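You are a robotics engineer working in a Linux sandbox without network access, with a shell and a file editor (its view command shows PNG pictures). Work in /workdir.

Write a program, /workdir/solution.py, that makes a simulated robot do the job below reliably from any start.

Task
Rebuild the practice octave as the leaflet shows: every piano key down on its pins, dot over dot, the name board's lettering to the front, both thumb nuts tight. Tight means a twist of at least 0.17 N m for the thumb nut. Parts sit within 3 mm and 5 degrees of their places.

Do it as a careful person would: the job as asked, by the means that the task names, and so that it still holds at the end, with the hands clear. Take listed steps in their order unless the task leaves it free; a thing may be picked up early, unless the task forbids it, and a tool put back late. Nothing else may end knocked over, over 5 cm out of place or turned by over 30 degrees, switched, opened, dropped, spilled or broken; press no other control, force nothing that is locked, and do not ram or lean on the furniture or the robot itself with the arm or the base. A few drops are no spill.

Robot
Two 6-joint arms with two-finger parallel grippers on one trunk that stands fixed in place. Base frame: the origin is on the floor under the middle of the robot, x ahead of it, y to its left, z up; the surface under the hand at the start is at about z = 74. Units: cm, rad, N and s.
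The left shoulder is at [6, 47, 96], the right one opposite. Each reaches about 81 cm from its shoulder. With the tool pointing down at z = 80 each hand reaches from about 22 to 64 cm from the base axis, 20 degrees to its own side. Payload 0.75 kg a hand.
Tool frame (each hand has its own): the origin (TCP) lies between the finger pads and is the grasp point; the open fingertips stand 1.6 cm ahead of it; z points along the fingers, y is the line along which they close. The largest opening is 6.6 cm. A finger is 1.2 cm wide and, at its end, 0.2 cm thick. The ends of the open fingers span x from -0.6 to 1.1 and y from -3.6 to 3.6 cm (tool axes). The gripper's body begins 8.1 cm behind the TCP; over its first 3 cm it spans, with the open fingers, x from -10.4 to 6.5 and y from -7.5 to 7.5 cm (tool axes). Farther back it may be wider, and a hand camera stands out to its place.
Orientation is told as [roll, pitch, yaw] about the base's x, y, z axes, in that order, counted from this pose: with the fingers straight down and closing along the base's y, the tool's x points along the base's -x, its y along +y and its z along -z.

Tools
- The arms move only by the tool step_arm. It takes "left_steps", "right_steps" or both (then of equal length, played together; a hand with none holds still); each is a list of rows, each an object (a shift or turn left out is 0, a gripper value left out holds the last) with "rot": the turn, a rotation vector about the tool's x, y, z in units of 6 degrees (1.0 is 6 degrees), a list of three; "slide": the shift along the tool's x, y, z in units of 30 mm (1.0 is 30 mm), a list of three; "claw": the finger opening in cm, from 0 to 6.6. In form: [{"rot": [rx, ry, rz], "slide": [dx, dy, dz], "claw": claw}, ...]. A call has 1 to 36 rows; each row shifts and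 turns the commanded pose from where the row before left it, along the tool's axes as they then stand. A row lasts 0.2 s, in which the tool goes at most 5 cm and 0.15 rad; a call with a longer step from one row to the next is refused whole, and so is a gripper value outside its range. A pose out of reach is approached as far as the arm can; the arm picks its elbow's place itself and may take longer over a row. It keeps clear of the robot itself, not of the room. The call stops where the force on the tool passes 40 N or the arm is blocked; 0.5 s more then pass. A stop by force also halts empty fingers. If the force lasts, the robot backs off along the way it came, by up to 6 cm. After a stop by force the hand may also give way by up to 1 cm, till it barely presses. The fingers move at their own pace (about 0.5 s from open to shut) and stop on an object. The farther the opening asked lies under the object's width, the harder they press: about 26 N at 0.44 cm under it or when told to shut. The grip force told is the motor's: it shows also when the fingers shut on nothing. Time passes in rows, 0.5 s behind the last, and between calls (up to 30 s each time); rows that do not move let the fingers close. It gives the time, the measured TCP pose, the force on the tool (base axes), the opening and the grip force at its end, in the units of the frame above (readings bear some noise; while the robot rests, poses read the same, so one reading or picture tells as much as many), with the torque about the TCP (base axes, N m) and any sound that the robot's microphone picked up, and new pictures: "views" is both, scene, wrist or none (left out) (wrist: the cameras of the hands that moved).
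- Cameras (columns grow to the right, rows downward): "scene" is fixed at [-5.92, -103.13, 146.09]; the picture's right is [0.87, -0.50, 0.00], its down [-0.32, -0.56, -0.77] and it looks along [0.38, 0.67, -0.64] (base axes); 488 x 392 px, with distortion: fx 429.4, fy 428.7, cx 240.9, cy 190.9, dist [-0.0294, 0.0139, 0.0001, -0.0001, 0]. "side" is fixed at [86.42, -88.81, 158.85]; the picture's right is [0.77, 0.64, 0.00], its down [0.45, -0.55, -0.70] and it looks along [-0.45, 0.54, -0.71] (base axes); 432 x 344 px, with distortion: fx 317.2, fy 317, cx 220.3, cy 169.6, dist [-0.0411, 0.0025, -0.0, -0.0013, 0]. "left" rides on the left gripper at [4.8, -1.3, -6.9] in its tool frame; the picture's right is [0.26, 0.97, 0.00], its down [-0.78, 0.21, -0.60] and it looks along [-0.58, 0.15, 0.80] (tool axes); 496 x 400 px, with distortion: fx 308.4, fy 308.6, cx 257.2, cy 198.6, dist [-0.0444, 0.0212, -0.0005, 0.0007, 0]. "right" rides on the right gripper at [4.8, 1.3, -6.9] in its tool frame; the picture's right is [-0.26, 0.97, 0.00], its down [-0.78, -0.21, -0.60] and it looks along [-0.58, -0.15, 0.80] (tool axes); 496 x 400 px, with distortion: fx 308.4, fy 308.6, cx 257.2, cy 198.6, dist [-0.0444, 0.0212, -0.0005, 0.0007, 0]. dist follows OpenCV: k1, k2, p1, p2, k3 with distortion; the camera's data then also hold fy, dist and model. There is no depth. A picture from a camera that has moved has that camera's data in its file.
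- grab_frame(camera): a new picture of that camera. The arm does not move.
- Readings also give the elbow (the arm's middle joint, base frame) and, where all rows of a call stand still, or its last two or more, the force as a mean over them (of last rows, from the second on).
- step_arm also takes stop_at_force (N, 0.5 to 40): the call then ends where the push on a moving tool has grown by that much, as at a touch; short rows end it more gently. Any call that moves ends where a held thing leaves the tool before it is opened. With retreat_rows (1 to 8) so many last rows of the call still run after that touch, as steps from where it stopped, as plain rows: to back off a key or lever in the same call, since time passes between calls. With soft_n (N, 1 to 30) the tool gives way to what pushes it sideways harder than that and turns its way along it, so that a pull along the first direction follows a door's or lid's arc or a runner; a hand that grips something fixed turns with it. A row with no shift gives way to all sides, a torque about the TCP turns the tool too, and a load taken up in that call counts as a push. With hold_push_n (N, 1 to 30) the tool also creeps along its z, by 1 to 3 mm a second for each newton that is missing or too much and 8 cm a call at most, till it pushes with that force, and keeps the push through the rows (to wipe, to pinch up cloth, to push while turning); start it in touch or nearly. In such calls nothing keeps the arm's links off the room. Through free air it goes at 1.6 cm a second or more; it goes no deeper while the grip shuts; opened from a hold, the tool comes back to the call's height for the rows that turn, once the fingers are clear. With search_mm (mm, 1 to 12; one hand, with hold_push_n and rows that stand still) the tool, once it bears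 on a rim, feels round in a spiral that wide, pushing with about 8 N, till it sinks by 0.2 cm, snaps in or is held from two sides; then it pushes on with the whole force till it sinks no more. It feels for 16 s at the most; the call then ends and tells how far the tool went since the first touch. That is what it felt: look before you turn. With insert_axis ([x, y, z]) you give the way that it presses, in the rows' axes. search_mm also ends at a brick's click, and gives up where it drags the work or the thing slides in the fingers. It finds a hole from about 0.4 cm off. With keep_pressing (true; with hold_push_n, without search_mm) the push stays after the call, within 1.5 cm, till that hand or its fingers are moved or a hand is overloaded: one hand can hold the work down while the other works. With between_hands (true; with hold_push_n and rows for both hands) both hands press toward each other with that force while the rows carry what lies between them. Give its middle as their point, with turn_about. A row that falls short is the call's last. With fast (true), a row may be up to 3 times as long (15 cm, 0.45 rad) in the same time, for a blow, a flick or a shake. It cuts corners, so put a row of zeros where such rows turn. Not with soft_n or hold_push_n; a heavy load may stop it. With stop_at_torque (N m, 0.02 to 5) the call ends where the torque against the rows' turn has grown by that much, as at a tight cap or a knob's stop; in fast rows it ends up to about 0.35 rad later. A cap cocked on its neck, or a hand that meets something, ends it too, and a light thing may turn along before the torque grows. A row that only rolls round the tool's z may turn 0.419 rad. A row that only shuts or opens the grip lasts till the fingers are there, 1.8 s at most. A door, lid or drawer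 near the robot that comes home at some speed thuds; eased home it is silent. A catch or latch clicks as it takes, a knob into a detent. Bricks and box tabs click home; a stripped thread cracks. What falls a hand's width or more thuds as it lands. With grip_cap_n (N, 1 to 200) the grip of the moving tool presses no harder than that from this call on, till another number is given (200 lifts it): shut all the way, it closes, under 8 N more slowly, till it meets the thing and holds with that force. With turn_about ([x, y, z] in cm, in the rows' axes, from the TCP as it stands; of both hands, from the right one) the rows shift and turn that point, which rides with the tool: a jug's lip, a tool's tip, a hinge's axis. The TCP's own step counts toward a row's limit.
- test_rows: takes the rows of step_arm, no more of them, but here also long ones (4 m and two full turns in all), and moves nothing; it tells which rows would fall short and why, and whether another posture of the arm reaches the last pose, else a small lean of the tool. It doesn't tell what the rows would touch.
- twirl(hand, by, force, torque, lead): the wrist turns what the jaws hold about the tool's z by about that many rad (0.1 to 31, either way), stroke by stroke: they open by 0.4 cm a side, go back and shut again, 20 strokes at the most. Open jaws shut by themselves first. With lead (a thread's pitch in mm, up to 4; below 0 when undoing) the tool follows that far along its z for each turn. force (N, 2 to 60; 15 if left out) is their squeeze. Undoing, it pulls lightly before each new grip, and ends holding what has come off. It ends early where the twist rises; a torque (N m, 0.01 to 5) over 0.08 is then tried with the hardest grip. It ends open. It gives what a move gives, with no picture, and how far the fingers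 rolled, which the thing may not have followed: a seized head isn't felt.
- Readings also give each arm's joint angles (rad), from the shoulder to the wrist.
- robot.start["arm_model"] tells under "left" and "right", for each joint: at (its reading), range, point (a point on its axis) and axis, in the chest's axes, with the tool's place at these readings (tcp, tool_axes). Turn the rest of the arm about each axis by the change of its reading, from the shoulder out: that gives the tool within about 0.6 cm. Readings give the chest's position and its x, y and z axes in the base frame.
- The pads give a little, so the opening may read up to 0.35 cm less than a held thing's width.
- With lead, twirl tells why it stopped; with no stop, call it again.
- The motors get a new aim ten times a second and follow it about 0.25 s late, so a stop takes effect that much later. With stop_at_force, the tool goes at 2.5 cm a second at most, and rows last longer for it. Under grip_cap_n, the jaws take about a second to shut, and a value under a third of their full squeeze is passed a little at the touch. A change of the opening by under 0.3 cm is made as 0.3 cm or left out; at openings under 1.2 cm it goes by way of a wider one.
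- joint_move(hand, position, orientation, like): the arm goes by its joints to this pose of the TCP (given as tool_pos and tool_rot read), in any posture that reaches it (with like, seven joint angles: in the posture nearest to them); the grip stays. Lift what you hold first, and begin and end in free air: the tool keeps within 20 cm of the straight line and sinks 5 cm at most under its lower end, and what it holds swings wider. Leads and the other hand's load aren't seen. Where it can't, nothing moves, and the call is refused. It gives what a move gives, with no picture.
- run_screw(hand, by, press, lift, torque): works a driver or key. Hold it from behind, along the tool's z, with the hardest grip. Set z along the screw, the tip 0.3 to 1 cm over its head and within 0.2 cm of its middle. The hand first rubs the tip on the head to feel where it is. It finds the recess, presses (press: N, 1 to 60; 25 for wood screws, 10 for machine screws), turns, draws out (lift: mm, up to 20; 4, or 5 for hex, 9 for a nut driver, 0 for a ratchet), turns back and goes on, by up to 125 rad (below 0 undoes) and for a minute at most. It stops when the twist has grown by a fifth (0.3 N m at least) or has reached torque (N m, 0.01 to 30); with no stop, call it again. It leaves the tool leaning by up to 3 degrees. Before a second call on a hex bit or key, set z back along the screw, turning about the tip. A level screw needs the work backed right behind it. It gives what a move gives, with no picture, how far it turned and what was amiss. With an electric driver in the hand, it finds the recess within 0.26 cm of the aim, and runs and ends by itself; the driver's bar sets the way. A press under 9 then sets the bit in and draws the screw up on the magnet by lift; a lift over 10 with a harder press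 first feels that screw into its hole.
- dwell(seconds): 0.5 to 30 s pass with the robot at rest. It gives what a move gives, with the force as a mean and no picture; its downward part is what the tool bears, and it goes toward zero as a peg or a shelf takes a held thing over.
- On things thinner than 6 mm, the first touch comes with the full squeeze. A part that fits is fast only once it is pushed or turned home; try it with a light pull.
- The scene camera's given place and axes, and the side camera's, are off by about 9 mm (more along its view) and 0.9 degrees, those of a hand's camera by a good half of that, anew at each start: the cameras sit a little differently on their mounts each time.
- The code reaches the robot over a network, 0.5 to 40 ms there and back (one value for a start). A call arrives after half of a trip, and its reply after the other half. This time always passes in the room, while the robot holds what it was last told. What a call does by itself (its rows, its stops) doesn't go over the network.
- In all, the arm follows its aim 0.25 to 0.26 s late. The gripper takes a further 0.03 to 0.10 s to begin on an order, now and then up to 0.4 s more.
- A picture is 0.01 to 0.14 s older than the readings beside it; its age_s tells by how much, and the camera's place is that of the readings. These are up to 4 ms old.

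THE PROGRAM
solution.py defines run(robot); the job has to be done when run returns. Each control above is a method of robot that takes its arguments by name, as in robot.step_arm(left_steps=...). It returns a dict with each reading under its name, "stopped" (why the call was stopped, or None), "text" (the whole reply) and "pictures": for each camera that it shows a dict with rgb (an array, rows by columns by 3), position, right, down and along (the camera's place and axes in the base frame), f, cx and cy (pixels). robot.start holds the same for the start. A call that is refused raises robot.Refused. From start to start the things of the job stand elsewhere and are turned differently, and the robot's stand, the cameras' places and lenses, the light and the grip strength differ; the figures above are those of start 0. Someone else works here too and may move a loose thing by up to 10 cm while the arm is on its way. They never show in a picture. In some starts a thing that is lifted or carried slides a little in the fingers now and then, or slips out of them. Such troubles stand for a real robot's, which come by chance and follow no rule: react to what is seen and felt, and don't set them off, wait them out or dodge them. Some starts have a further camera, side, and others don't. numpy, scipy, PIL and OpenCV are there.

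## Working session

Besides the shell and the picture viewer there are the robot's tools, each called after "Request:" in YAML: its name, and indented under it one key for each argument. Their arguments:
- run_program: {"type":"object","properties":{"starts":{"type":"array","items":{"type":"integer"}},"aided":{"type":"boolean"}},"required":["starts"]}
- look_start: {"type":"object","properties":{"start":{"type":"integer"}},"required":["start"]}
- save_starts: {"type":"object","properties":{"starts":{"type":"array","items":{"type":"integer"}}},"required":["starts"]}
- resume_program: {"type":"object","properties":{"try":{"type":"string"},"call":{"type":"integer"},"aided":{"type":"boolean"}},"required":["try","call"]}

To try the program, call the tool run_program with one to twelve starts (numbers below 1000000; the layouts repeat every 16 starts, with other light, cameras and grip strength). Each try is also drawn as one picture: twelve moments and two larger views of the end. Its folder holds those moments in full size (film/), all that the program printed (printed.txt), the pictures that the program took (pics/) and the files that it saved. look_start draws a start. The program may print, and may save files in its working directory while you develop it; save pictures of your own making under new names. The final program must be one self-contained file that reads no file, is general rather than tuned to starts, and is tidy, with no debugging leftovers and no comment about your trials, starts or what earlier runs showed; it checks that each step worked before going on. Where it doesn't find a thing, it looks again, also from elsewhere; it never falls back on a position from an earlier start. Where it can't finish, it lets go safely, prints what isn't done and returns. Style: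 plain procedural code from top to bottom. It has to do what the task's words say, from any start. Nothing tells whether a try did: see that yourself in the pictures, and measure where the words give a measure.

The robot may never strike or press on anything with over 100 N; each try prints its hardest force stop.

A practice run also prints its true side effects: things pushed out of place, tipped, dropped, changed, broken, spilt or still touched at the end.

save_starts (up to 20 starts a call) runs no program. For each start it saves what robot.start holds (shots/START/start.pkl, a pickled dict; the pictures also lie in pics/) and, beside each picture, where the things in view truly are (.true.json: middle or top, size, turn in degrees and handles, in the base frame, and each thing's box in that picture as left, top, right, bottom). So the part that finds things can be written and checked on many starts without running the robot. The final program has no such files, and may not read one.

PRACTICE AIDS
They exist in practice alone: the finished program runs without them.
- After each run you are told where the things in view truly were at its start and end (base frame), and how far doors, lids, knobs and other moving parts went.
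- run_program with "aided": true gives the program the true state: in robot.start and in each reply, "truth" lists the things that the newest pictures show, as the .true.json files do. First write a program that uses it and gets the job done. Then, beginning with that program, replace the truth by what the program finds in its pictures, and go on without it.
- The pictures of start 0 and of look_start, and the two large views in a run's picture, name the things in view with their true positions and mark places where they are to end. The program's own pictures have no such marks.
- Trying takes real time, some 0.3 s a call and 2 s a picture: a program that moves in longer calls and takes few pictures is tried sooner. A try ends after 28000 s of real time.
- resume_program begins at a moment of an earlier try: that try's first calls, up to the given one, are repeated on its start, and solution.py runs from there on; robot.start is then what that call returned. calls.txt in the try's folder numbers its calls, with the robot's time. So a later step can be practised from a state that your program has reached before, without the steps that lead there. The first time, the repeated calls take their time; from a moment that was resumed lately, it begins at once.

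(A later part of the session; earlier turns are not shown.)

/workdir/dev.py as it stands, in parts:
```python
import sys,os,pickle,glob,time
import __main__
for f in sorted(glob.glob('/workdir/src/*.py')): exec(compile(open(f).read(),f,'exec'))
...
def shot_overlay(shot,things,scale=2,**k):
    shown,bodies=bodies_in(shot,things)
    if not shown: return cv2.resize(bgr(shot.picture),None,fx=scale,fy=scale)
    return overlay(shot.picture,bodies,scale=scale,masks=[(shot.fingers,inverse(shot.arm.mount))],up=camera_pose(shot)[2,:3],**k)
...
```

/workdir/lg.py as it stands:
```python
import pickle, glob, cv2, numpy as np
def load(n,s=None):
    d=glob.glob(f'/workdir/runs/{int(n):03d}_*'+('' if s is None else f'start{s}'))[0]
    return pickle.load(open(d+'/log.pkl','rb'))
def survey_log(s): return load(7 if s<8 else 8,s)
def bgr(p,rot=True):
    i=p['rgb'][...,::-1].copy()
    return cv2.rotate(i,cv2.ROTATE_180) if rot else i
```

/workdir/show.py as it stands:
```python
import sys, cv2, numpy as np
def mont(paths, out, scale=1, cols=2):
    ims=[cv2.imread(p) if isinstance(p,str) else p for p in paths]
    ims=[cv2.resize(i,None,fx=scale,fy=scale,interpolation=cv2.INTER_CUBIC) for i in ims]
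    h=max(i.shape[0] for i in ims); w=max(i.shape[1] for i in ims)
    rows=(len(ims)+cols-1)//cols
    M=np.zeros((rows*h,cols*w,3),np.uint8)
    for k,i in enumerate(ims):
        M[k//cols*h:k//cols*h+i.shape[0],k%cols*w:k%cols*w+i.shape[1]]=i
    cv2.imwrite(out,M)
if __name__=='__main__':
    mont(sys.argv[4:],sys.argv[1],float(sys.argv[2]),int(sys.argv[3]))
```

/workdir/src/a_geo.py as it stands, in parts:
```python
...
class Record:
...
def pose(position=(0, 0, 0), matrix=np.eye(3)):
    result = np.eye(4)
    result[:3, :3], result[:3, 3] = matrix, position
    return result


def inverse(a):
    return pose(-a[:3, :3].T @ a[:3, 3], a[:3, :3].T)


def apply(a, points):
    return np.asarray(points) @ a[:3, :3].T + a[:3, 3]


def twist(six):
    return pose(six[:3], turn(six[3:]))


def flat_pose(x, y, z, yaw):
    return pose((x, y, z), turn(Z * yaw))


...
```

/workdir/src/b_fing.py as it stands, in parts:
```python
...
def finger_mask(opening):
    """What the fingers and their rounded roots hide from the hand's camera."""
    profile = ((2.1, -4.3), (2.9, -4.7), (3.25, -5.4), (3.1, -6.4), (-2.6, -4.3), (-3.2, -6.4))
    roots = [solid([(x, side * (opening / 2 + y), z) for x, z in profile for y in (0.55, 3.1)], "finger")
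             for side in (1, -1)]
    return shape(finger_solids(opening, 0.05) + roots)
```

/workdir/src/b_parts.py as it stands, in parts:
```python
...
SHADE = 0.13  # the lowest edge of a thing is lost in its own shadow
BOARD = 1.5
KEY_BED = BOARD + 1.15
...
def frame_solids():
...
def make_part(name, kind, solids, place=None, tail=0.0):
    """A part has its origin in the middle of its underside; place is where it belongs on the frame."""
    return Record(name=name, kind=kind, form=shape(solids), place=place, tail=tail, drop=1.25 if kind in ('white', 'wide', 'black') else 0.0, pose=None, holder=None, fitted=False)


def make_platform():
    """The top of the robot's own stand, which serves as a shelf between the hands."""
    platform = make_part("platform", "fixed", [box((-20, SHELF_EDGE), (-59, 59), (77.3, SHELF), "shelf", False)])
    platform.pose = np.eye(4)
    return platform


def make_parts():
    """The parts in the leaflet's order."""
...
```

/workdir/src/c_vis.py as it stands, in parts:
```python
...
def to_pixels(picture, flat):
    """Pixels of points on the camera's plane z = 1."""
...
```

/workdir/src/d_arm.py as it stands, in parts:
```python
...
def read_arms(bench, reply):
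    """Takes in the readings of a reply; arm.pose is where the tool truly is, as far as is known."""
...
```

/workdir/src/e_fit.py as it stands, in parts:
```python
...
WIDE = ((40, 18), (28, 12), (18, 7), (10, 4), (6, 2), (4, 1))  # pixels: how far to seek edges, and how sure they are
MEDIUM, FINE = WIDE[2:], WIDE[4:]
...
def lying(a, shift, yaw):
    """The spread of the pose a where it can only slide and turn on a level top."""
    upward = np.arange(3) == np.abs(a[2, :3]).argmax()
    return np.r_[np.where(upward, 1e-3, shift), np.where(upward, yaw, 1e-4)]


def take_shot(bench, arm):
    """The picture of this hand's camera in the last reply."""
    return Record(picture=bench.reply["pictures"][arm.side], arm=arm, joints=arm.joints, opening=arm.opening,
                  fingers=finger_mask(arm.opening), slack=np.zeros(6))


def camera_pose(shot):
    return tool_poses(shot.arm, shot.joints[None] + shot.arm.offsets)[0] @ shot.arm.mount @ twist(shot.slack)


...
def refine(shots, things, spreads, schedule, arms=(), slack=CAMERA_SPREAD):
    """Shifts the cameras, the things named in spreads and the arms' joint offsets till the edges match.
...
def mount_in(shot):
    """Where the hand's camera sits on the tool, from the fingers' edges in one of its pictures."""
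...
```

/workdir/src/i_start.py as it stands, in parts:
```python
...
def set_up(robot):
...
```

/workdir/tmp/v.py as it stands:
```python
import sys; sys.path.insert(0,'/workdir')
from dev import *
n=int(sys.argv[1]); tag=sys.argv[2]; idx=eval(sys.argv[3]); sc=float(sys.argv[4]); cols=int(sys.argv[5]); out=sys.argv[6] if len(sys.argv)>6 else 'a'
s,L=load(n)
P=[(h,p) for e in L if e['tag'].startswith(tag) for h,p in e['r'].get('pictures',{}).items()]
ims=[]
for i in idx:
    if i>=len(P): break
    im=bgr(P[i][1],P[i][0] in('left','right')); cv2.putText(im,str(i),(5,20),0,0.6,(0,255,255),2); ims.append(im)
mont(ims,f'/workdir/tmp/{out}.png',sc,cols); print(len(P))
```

```bash
cd /workdir && cat runs/011_start3/notes.txt
```

```text
[38 t=73] [] [array([-0.012, -0.009,  0.015,  0.027, -0.006,  0.004]), array([ 0.012,  0.   ,  0.003, -0.04 , -0.007, -0.018])] [ 26.464 -15.149]
[38 t=73] red key right 0.0 False
[41 t=96] take red key right 0.53 145.0 [ 0.031 -0.1   -0.    -0.     0.     0.004]
[44 t=100] gripped 1.17 [-0.014  0.06   0.035 -0.001  0.001  0.   ]
[46 t=103] inspect 0.6 150.0 0.58 108.0 [-0.017  0.011 -0.073  0.007 -0.006 -0.   ] [-0.108  0.083  0.12   0.     0.002 -0.001]
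[48 t=107] inspect 0.64 126.0 0.54 434.0 [ 0.009  0.    -0.036  0.003 -0.003 -0.   ] [-0.191 -0.168  0.068 -0.003  0.005  0.001]
[53 t=113] inspect 0.63 128.0 0.51 390.0 [-0.002  0.005  0.015  0.     0.001 -0.001] [-0.185 -0.158  0.032 -0.006  0.004  0.003]
[53 t=113] hover [ 0.01  -0.014  3.02   0.001 -0.003 -0.004]
[54 t=115] hover [ 0.02   0.029  2.851  0.001 -0.001 -0.   ]
[56 t=118] inspect 0.65 129.0 0.45 356.0 [ 0.     0.002 -0.012  0.002 -0.001 -0.   ] [-0.203 -0.151  0.078 -0.006  0.004  0.004]
[56 t=118] threaded [-0.118 -0.034  1.412  0.003 -0.005 -0.002] [-4.7, -5.3, -2.1]
[60 t=122] seated 0.65 [ 0.031 -0.108  0.044 -0.033 -0.01  -0.002]
[60 t=122] orange key left 1.2 True
[63 t=131] take orange key left 0.65 144.0 [-0.012  0.008 -0.     0.     0.    -0.   ]
[67 t=136] gripped 1.14 [-0.078  0.053  0.099  0.001 -0.001  0.002]
[69 t=139] inspect 0.59 138.0 0.0 0.0 [ 0.019  0.042 -0.278 -0.004 -0.02  -0.005] [-0.031  0.014 -0.162 -0.    -0.001 -0.001]
[71 t=144] inspect 0.56 140.0 0.0 0.0 [ 0.012  0.001 -0.044 -0.005 -0.003 -0.   ] [-0.01   0.108 -0.088 -0.001 -0.001 -0.002]
[73 t=147] set down [-0.049  0.032  0.028 -0.001 -0.002 -0.002]
[75 t=149] orange key right 0.0 False
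[78 t=159] take orange key right 0.47 144.0 [-0.01   0.017 -0.    -0.    -0.     0.003]
[81 t=163] gripped 1.14 [ 0.081 -0.027  0.006  0.001 -0.     0.003]
[83 t=165] inspect 0.61 149.0 0.0 0.0 [-0.021 -0.004 -0.135  0.006 -0.012  0.002] [ 0.136 -0.144 -0.193  0.001 -0.001  0.   ]
[85 t=170] inspect 0.61 130.0 0.54 479.0 [ 0.058 -0.017 -0.139  0.006 -0.009  0.001] [-0.207 -0.123  0.073 -0.001  0.007  0.   ]
[89 t=175] inspect 0.62 132.0 0.51 417.0 [-0.002  0.009  0.005  0.004  0.    -0.   ] [-0.202 -0.11   0.093 -0.001  0.006  0.002]
[89 t=175] hover [ 0.053 -0.042  3.113  0.007 -0.001 -0.002]
[92 t=179] hover [ 0.025 -0.049  2.926 -0.002 -0.002  0.001]
[94 t=182] inspect 0.65 129.0 0.45 396.0 [-0.007  0.008  0.019  0.003  0.001 -0.   ] [-0.17  -0.107  0.11  -0.     0.005  0.001]
[94 t=182] threaded [-0.051 -0.079  1.155 -0.001  0.003  0.001] [-3.4, -3.7, -2.1]
[98 t=187] seated 0.68 [-0.031 -0.102 -0.268 -0.041 -0.027  0.009]
[98 t=187] yellow key right 0.0 False
[100 t=191] take yellow key right 0.5 144.0 [-0.043  0.058  0.    -0.     0.     0.002]
[103 t=195] gripped 1.17 [ 0.077  0.039 -0.008 -0.001 -0.004  0.001]
[105 t=198] inspect 0.62 153.0 0.0 0.0 [-0.009 -0.002 -0.064  0.    -0.007  0.001] [-0.001  0.077  0.082 -0.     0.001 -0.001]
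[107 t=202] inspect 0.6 127.0 0.5 570.0 [ 0.017 -0.019 -0.068 -0.005 -0.005 -0.   ] [-0.153 -0.075  0.093 -0.001  0.004  0.001]
[112 t=209] inspect 0.6 129.0 0.44 459.0 [-0.    -0.002  0.003 -0.003  0.001 -0.001] [-0.199 -0.095  0.098 -0.001  0.007  0.002]
[112 t=209] hover [ 0.012  0.003  3.224 -0.001 -0.002 -0.   ]
[113 t=210] hover [-0.039 -0.002  3.092 -0.     0.003 -0.   ]
[115 t=213] inspect 0.5 123.0 0.38 388.0 [-0.004  0.008  0.021  0.001  0.001 -0.001] [-0.19  -0.114  0.102 -0.003  0.007  0.002]
[115 t=213] threaded [ 0.083  0.004  1.11   0.    -0.003  0.001] [5.2, 3.9, -1.5]
[119 t=218] seated 0.76 [ 0.025 -0.056  0.047 -0.032 -0.006  0.002]
[119 t=218] green key right 0.6 False
[121 t=221] take green key right 0.55 141.0 [-0.005  0.084 -0.    -0.     0.    -0.007]
[129 t=232] gripped 1.14 [ 0.114  0.119  0.403  0.003 -0.002  0.001]
[131 t=234] inspect 0.67 154.0 0.29 176.0 [ 0.246 -0.068 -0.17  -0.004 -0.015  0.006] [-0.16  -0.143 -0.039 -0.002 -0.002  0.003]
[133 t=238] inspect 0.53 135.0 0.48 548.0 [-0.011  0.009  0.006 -0.001 -0.015  0.003] [-0.123 -0.047  0.098  0.001  0.004  0.001]
[137 t=243] inspect 0.57 132.0 0.39 533.0 [-0.032  0.01   0.017  0.001  0.013 -0.004] [-0.108 -0.103  0.107 -0.002  0.002  0.   ]
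[137 t=243] hover [-0.     0.028  2.945 -0.002  0.012 -0.002]
[141 t=249] hover [-0.06   0.023  3.047  0.001  0.002 -0.   ]
[143 t=252] inspect 0.64 136.0 0.33 483.0 [ 0.054 -0.    -0.04   0.    -0.    -0.002] [-0.128 -0.135  0.12  -0.003  0.003  0.001]
[143 t=252] threaded [ 0.043 -0.057  1.347  0.003 -0.006 -0.   ] [0.2, -0.1, 0.6]
[147 t=257] seated 0.63 [ 0.091 -0.088 -0.027 -0.028 -0.006 -0.004]
```

View /workdir/runs/011_start3/film.png

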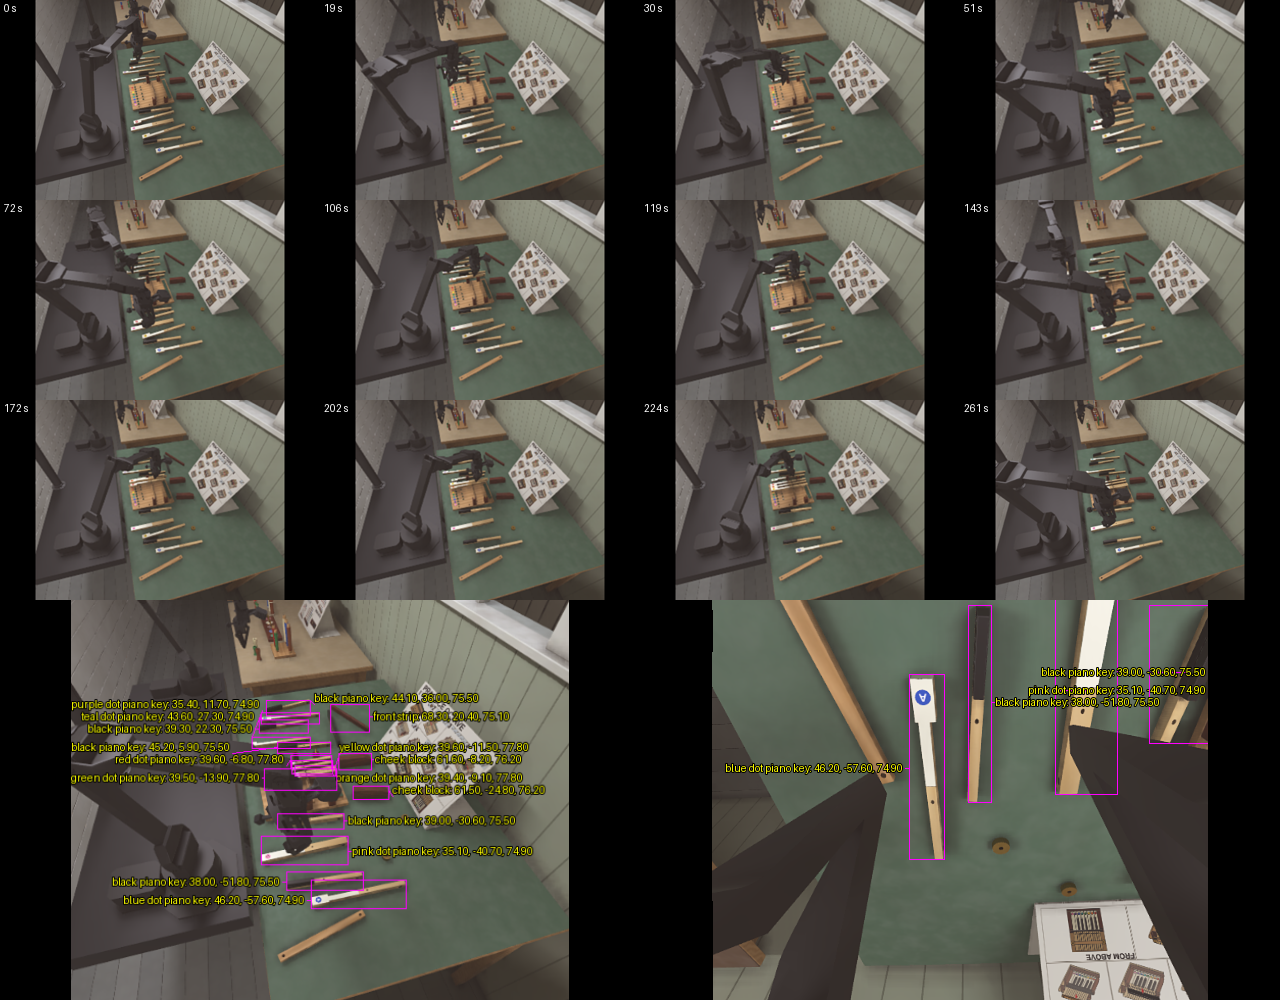

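```bash
cd /workdir && cat > lk.py <<'E'
# lk.py RUN START "indices" scale cols [plain] : overlays of the logged looks -> tmp/a.png
from dev import *
def looks(run,st):
    d=glob.glob(f'/workdir/runs/{int(run):03d}_start{st}')[0]
    return pickle.load(open(d+'/looks.pkl','rb'))
def rebuild(lk,before=False):
    shot=Record(**lk['shot']); shot.arm=Record(**lk['shot']['arm']); shot.fingers=finger_mask(shot.opening)
    things=[make_part('frame','fixed',frame_solids()),make_platform(),*make_parts()]
    for t,d,b in zip(things,lk['things'],lk['before']):
        t.pose,t.grip,t.fitted=d['pose'],d['grip'],d['fitted']
        if before: t.pose,t.grip=b
        t.holder=shot.arm if d['held']==shot.arm.side else None
    return shot,things
if __name__=='__main__':
    K=looks(sys.argv[1],sys.argv[2]); ims=[]
    ns=[k['n'] for k in K]
    for n in eval(sys.argv[3]):
        k=K[ns.index(n)] if n in ns else K[int(np.argmin(np.abs(np.array(ns)-n)))]
        shot,things=rebuild(k); sc=float(sys.argv[4])
        im=cv2.resize(bgr(shot.picture),None,fx=2,fy=2,interpolation=cv2.INTER_CUBIC) if len(sys.argv)>6 else shot_overlay(shot,things,2)
        cv2.putText(im,str(k['n']),(5,35),0,1.2,(0,255,255),2); ims.append(im)
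    mont(ims,'/workdir/tmp/a.png',sc/2,int(sys.argv[5]))
E
python lk.py 11 3 "[53,56,60,147]" 1.6 2
```

```text
(no output)
```

View /workdir/tmp/a.png

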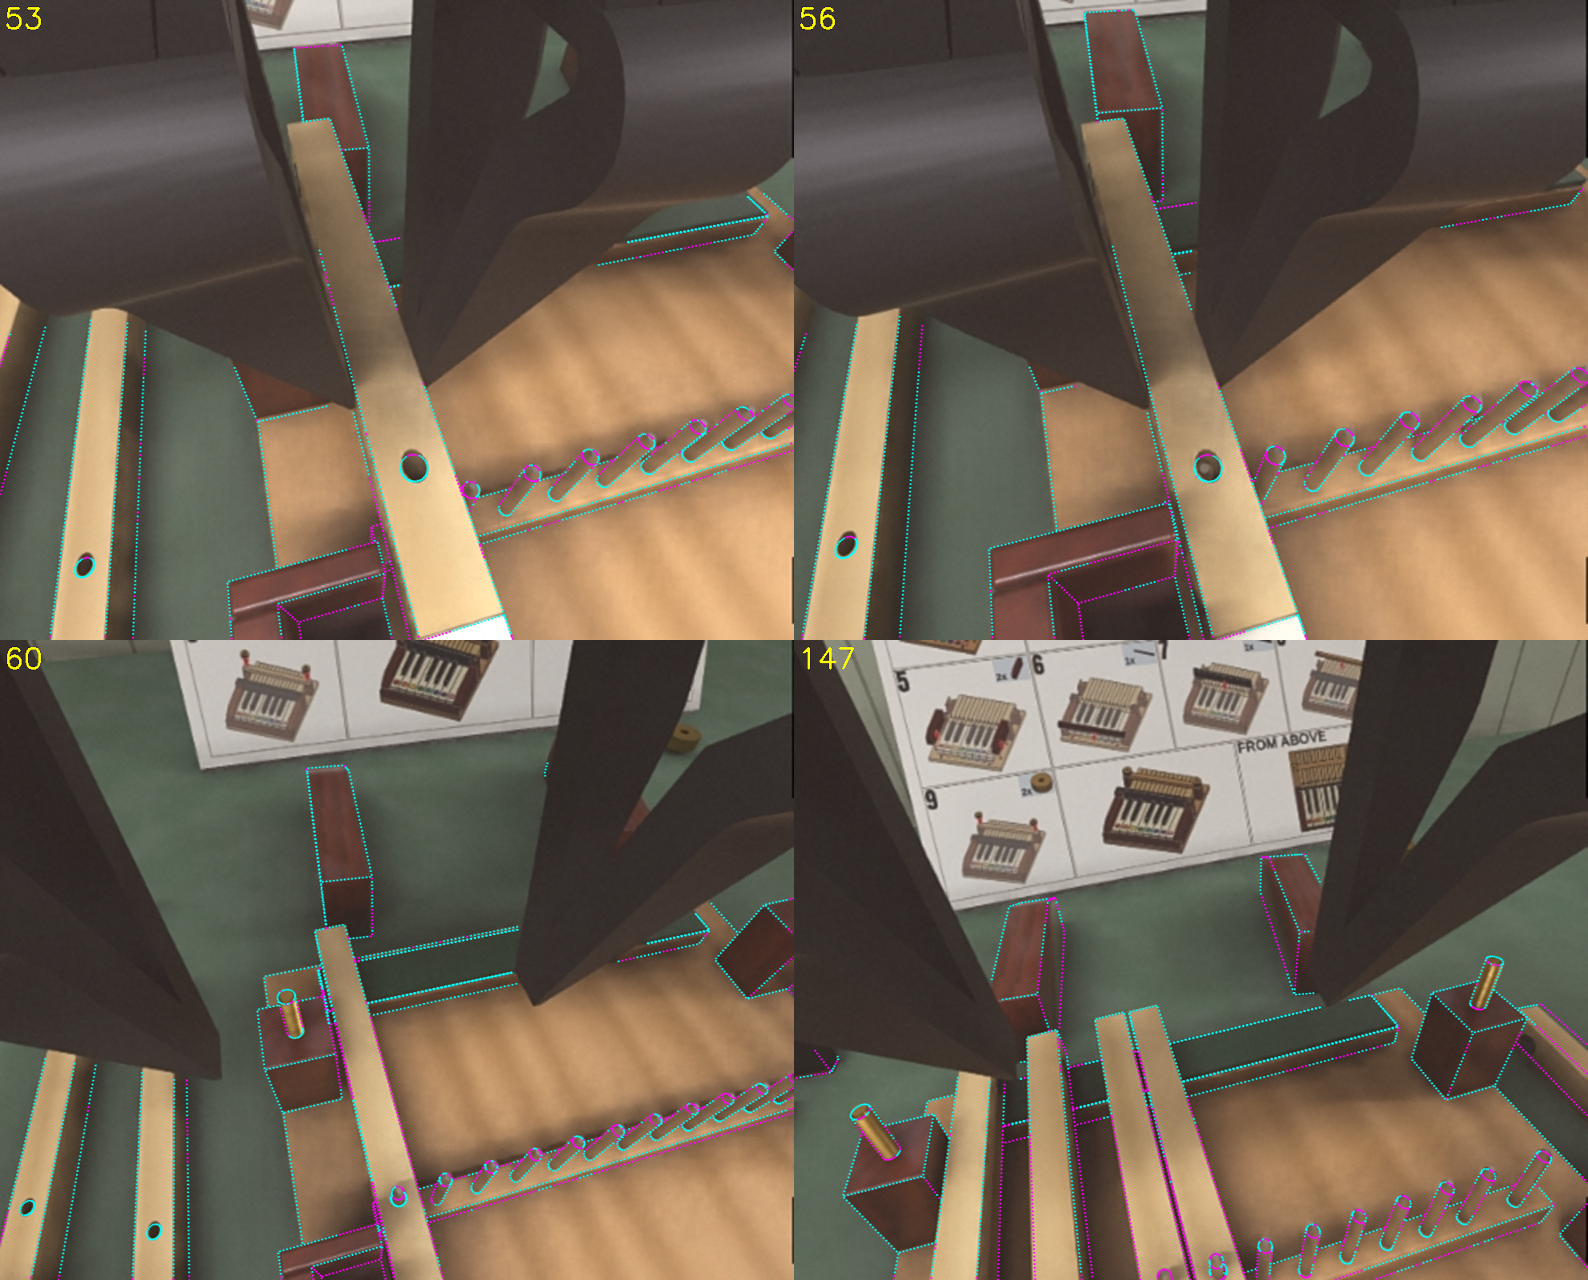

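```bash
cd /workdir && cat t_loc.py t_parts.py && cat > t_z.py <<'E'
from dev import *
for st in eval(sys.argv[1]):
    s,bench,shots=pickle.load(open(f'tmp/loc{st}.pkl','rb'))
    spreads = {thing: lying(thing.pose, 1, 0.1) for thing in [bench.frame, *bench.parts] if thing.pose is not None}
    spreads[bench.frame]=np.array([1,1,.5,1e-4,1e-4,.1])
    for p in bench.parts:
        if p.pose is not None and p.kind in('name','rail','nut'): spreads[p]=np.array([1,1,.5,1e-4,1e-4,.1])
    refine(shots, bench.things, spreads, ((6,2),(4,1),(4,1),(4,1)), bench.arms)
    print(st,bench.frame.pose[2,3].round(3),[(p.kind,p.pose[2,3].round(2).item()) for p in bench.parts if p.pose is not None and p.kind in('name','rail','nut')])
E
OMP_NUM_THREADS=1 python t_z.py "range(8)" & OMP_NUM_THREADS=1 python t_z.py "range(8,16)"; wait
```

```text
from t_col import *
for st in eval(sys.argv[1]):
    s,bench,shots=pickle.load(open(f'tmp/cal{st}.pkl','rb')); t=time.time()
    P=make_parts(); bench.parts=P; seed_truth(st,bench); T=[(p.name,p.pose) for p in P if p.pose is not None]
    bench.parts=make_parts(); f=bench.frame.pose; bench.frame=make_part('frame','fixed',frame_solids()); bench.frame.pose=f; bench.platform=make_platform(); bench.things=[bench.frame,bench.platform]+bench.parts
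    locate(bench,shots,WORKTOP,lambda p:[pose(Z*TABLE)]); t1=time.time()-t
    things=[p for p in bench.things if p.pose is not None]
    q=refine(shots,things,{t:lying(t.pose,1,.1) for t in things if t is not bench.platform},FINE,bench.arms)
    print(st,round(t1,1),round(time.time()-t,1),' '.join(f'{p.kind[:2]}{q[p].share:.2f}' if p.pose is not None else p.name.upper() for p in bench.parts))
    for n,a in T:
        e=min((gap(a,p.pose) for p in bench.parts if p.name==n and p.pose is not None),key=norm,default=np.ones(6)*9)
        if n in('front strip','name board'): e[5]=(e[5]+1.57)%np.pi-1.57
        if norm(e[:2])>1.5 or abs(e[5])>.05: print('    ',n,e[[0,1,5]])
    pickle.dump((s,bench,shots),open(f'tmp/loc{st}.pkl','wb'))
from t_find import *
def calib2(st):
    s,bench,shots=survey(st); t=time.time()
    bench.frame=frame=make_part('frame','frame',frame_solids(),None); bench.parts=make_parts()
    own=[[x for x in shots if x.arm is a] for a in bench.arms]
    p0=find_frame(bench,bench.arms[0],own[0][4:],((15,45),(-40,12)))
    p1=find_frame(bench,bench.arms[1],own[1][3:],[(v-6,v+6) for v in p0[:2,3]])
    if p1 is None: print('left failed'); return
    join_arms(bench,[p0,p1]); o=[a.offsets[0] for a in bench.arms]
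    q=refine(shots,[frame],{frame:lying(frame.pose,10,.3)},MEDIUM,bench.arms)[frame]
    print(st,round(q.share,2),np.round(o,3),bench.arms[0].offsets,bench.arms[1].offsets,frame.pose[:2,3],yaw_of(frame.pose).round(3),round(time.time()-t,1))
    return s,bench,shots
if __name__=='__main__':
    for st in eval(sys.argv[1]):
        r=calib2(st)
        if r: pickle.dump(r,open(f'tmp/cal{st}.pkl','wb'))
8 74.199 [('name', 73.99), ('rail', 73.96), ('nut', 73.99), ('nut', 73.97)]
9 74.2 [('name', 74.0), ('rail', 73.97), ('nut', 74.0), ('nut', 74.01)]
10 74.206 [('name', 73.99), ('rail', 73.94), ('nut', 74.04), ('nut', 74.03)]
11 74.203 [('name', 73.98), ('rail', 73.99), ('nut', 74.05), ('nut', 73.99)]
12 74.205 [('name', 74.04), ('rail', 73.98), ('nut', 74.0), ('nut', 73.99)]
13 74.209 [('name', 73.99), ('rail', 74.08), ('nut', 74.01), ('nut', 73.99)]
14 74.198 [('name', 74.03), ('rail', 73.98), ('nut', 73.97), ('nut', 73.95)]
15 74.198 [('name', 73.99), ('rail', 73.97), ('nut', 74.02), ('nut', 74.03)]
0 74.207 [('name', 73.99), ('rail', 73.96), ('nut', 74.09), ('nut', 74.0)]
1 74.195 [('name', 74.0), ('rail', 74.02), ('nut', 74.01), ('nut', 73.97)]
2 74.201 [('name', 73.98), ('rail', 73.97), ('nut', 73.97), ('nut', 73.97)]
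3 74.201 [('name', 73.99), ('rail', 73.98), ('nut', 73.97), ('nut', 73.98)]
4 74.207 [('name', 73.98), ('rail', 73.98), ('nut', 73.97), ('nut', 73.98)]
5 74.206 [('name', 73.97), ('rail', 73.96), ('nut', 74.06), ('nut', 74.04)]
6 74.203 [('name', 73.98), ('rail', 73.98), ('nut', 73.98), ('nut', 73.99)]
7 74.202 [('name', 73.96), ('rail', 73.96), ('nut', 74.01), ('nut', 73.98)]
```

```bash
cd /workdir && sed -i 's/^BOARD = 1.5/BOARD = 1.7/' src/b_parts.py && python tmp/v.py 4 orbit "range(12)" 0.8 4
```

```text
26
```

View /workdir/tmp/a.png

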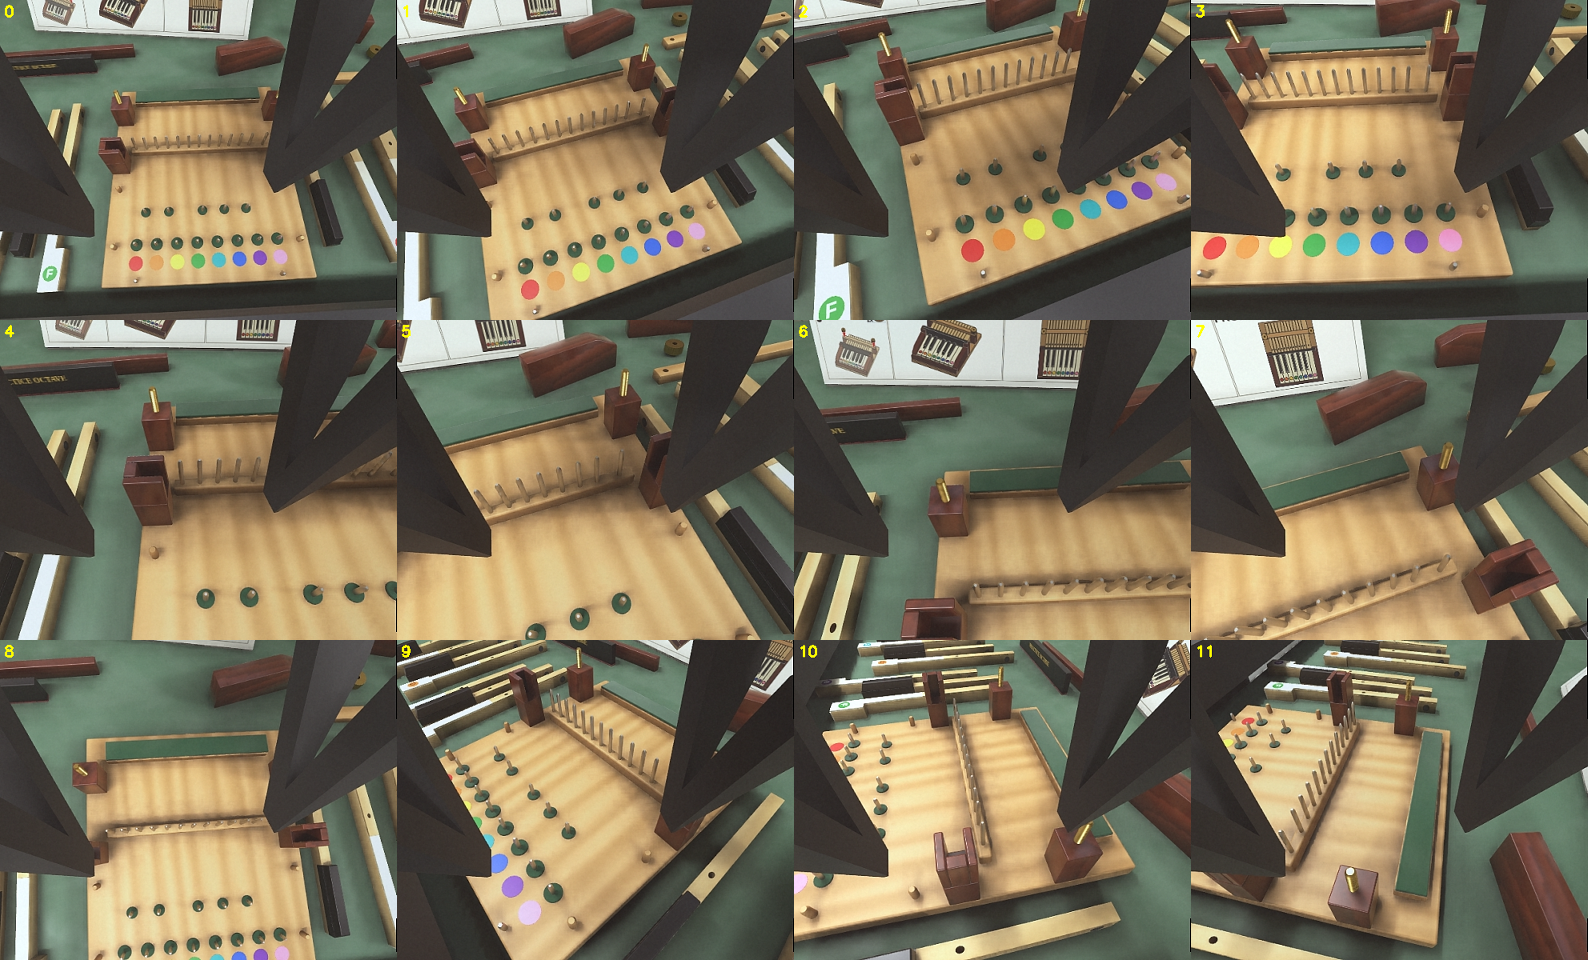

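```bash
cd /workdir && cat > t_zoom.py <<'E'
from dev import *
s,L=load(4)
rob=Record(start=s); bench=set_up(rob)
shots=[]
for e in L:
    if e['tag'].startswith('orbit') and e['r'].get('pictures'):
        read_arms(bench,e['r'])
        for a in bench.arms:
            if a.side in e['r']['pictures']: shots.append(take_shot(bench,a))
for a in bench.arms:
    own=[x for x in shots if x.arm is a]
    a.mount=twist(np.median([mount_in(x) for x in own],axis=0))
bench.arms[0].offsets=np.array([-.016,.009,-.006,.041,-.007,.025]); bench.arms[1].offsets=np.array([-.033,0,-.001,.078,.013,.026])
bench.frame.pose=flat_pose(21.75,-25.08,74,0)
refine(shots,[bench.frame],{bench.frame:lying(bench.frame.pose,1,.1)},WIDE+FINE,bench.arms)
pickle.dump((bench.frame.pose,shots),open('tmp/orbit.pkl','wb'))
def crop(shot,p,half=40,sc=5,ov=True):
    q=apply(inverse(camera_pose(shot))@bench.frame.pose,p); c,r=to_pixels(shot.picture,(q[:2]/q[2])[None]); c,r=int(c[0]),int(r[0])
    if not(half<c<496-half and half<r<400-half): return None
    box=(c-half,r-half,c+half,r+half)
    if ov: return shot_overlay(shot,[bench.frame],sc,crop=box,spacing=1.5)
    return cv2.rotate(cv2.resize(bgr(shot.picture,False)[box[1]:box[3],box[0]:box[2]],None,fx=sc,fy=sc,interpolation=cv2.INTER_CUBIC),cv2.ROTATE_180)
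ims=[]
for n,p in ((10,(13.2,-10.7,6.3)),(7,(13.2,-10.7,6.8)),(4,(13.2,10.7,6.8)),(9,(3,-6,2.3)),(10,(5,0,2.3)),(9,(0.5,-9.5,2))):
    for ov in (0,1):
        im=crop(shots[n],p,ov=ov)
        if im is not None: ims.append(im)
mont(ims,'tmp/a.png',1,4)
E
python t_zoom.py
```

```text
numpy/_core/fromnumeric.py:3860: RuntimeWarning: Mean of empty slice.
  return _methods._mean(a, axis=axis, dtype=dtype,
numpy/_core/_methods.py:144: RuntimeWarning: invalid value encountered in scalar divide
  ret = ret.dtype.type(ret / rcount)
Traceback (most recent call last):
  File "/workdir/t_zoom.py", line 12, in <module>
    a.mount=twist(np.median([mount_in(x) for x in own],axis=0))
            ~~~~~^^^^^^^^^^^^^^^^^^^^^^^^^^^^^^^^^^^^^^^^^^^^^^
  File "/workdir/src/a_geo.py", line 48, in twist
    return pose(six[:3], turn(six[3:]))
                ~~~^^^^
IndexError: invalid index to scalar variable.
```

View /workdir/tmp/a.png

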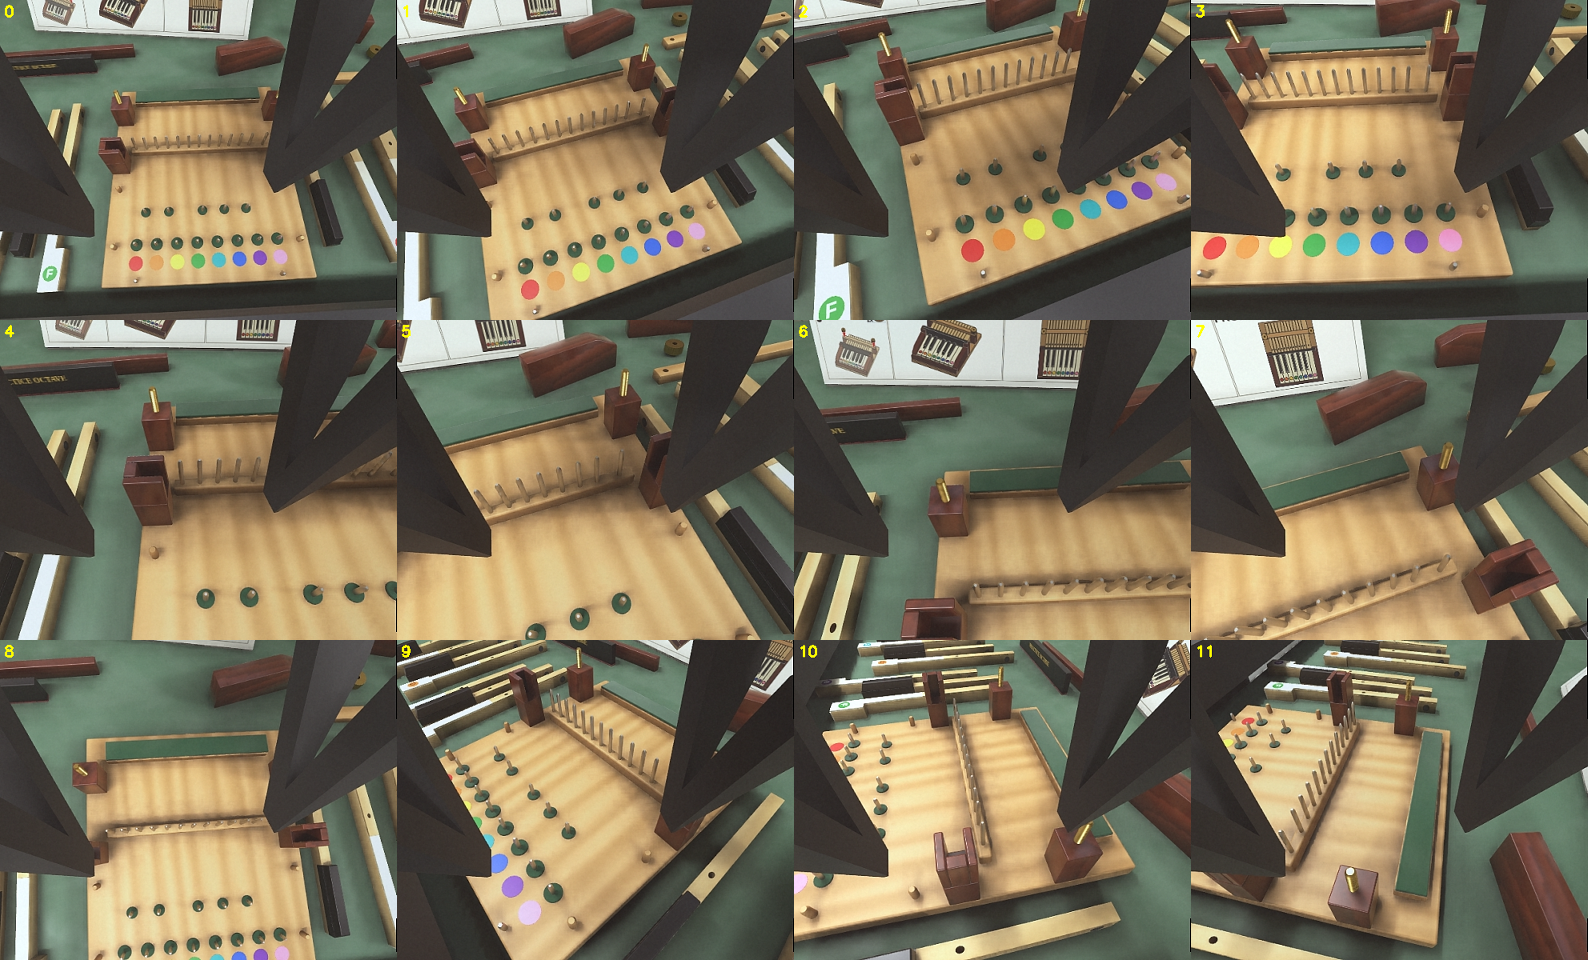

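```bash
cd /workdir && python - <<'E'
from lg import *
s,L=load(4)
print([(e['name'],e['tag'],list(e['r'].get('pictures',{}))) for e in L if e['r'].get('pictures')][-30:])
E
sed -i "s/    a.mount=twist/    if own: a.mount=twist/; s/WIDE+FINE,bench.arms)/WIDE+FINE,bench.arms[:1])/" t_zoom.py; python t_zoom.py
```

```text
[('step_arm', 'orbit', ['right']), ('step_arm', 'orbit', ['right']), ('step_arm', 'orbit', ['right']), ('step_arm', 'orbit', ['right']), ('step_arm', 'orbit', ['right']), ('step_arm', 'orbit', ['right']), ('step_arm', 'small', ['right']), ('step_arm', 'small', ['right']), ('step_arm', 'small', ['right']), ('step_arm', 'small', ['right']), ('step_arm', 'small', ['right']), ('step_arm', 'small', ['right']), ('step_arm', 'small', ['right']), ('step_arm', 'small', ['right']), ('step_arm', 'small', ['right']), ('step_arm', 'small', ['right']), ('step_arm', 'small', ['right']), ('step_arm', 'small', ['right']), ('step_arm', 'small', ['right']), ('step_arm', 'small', ['right']), ('step_arm', 'small', ['right']), ('step_arm', 'small', ['right']), ('step_arm', 'small', ['right']), ('step_arm', 'small', ['right']), ('step_arm', 'small', ['right']), ('step_arm', 'small', ['right']), ('step_arm', 'small', ['right']), ('step_arm', 'small', ['right']), ('step_arm', 'small', ['right']), ('step_arm', 'small', ['right'])]
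```

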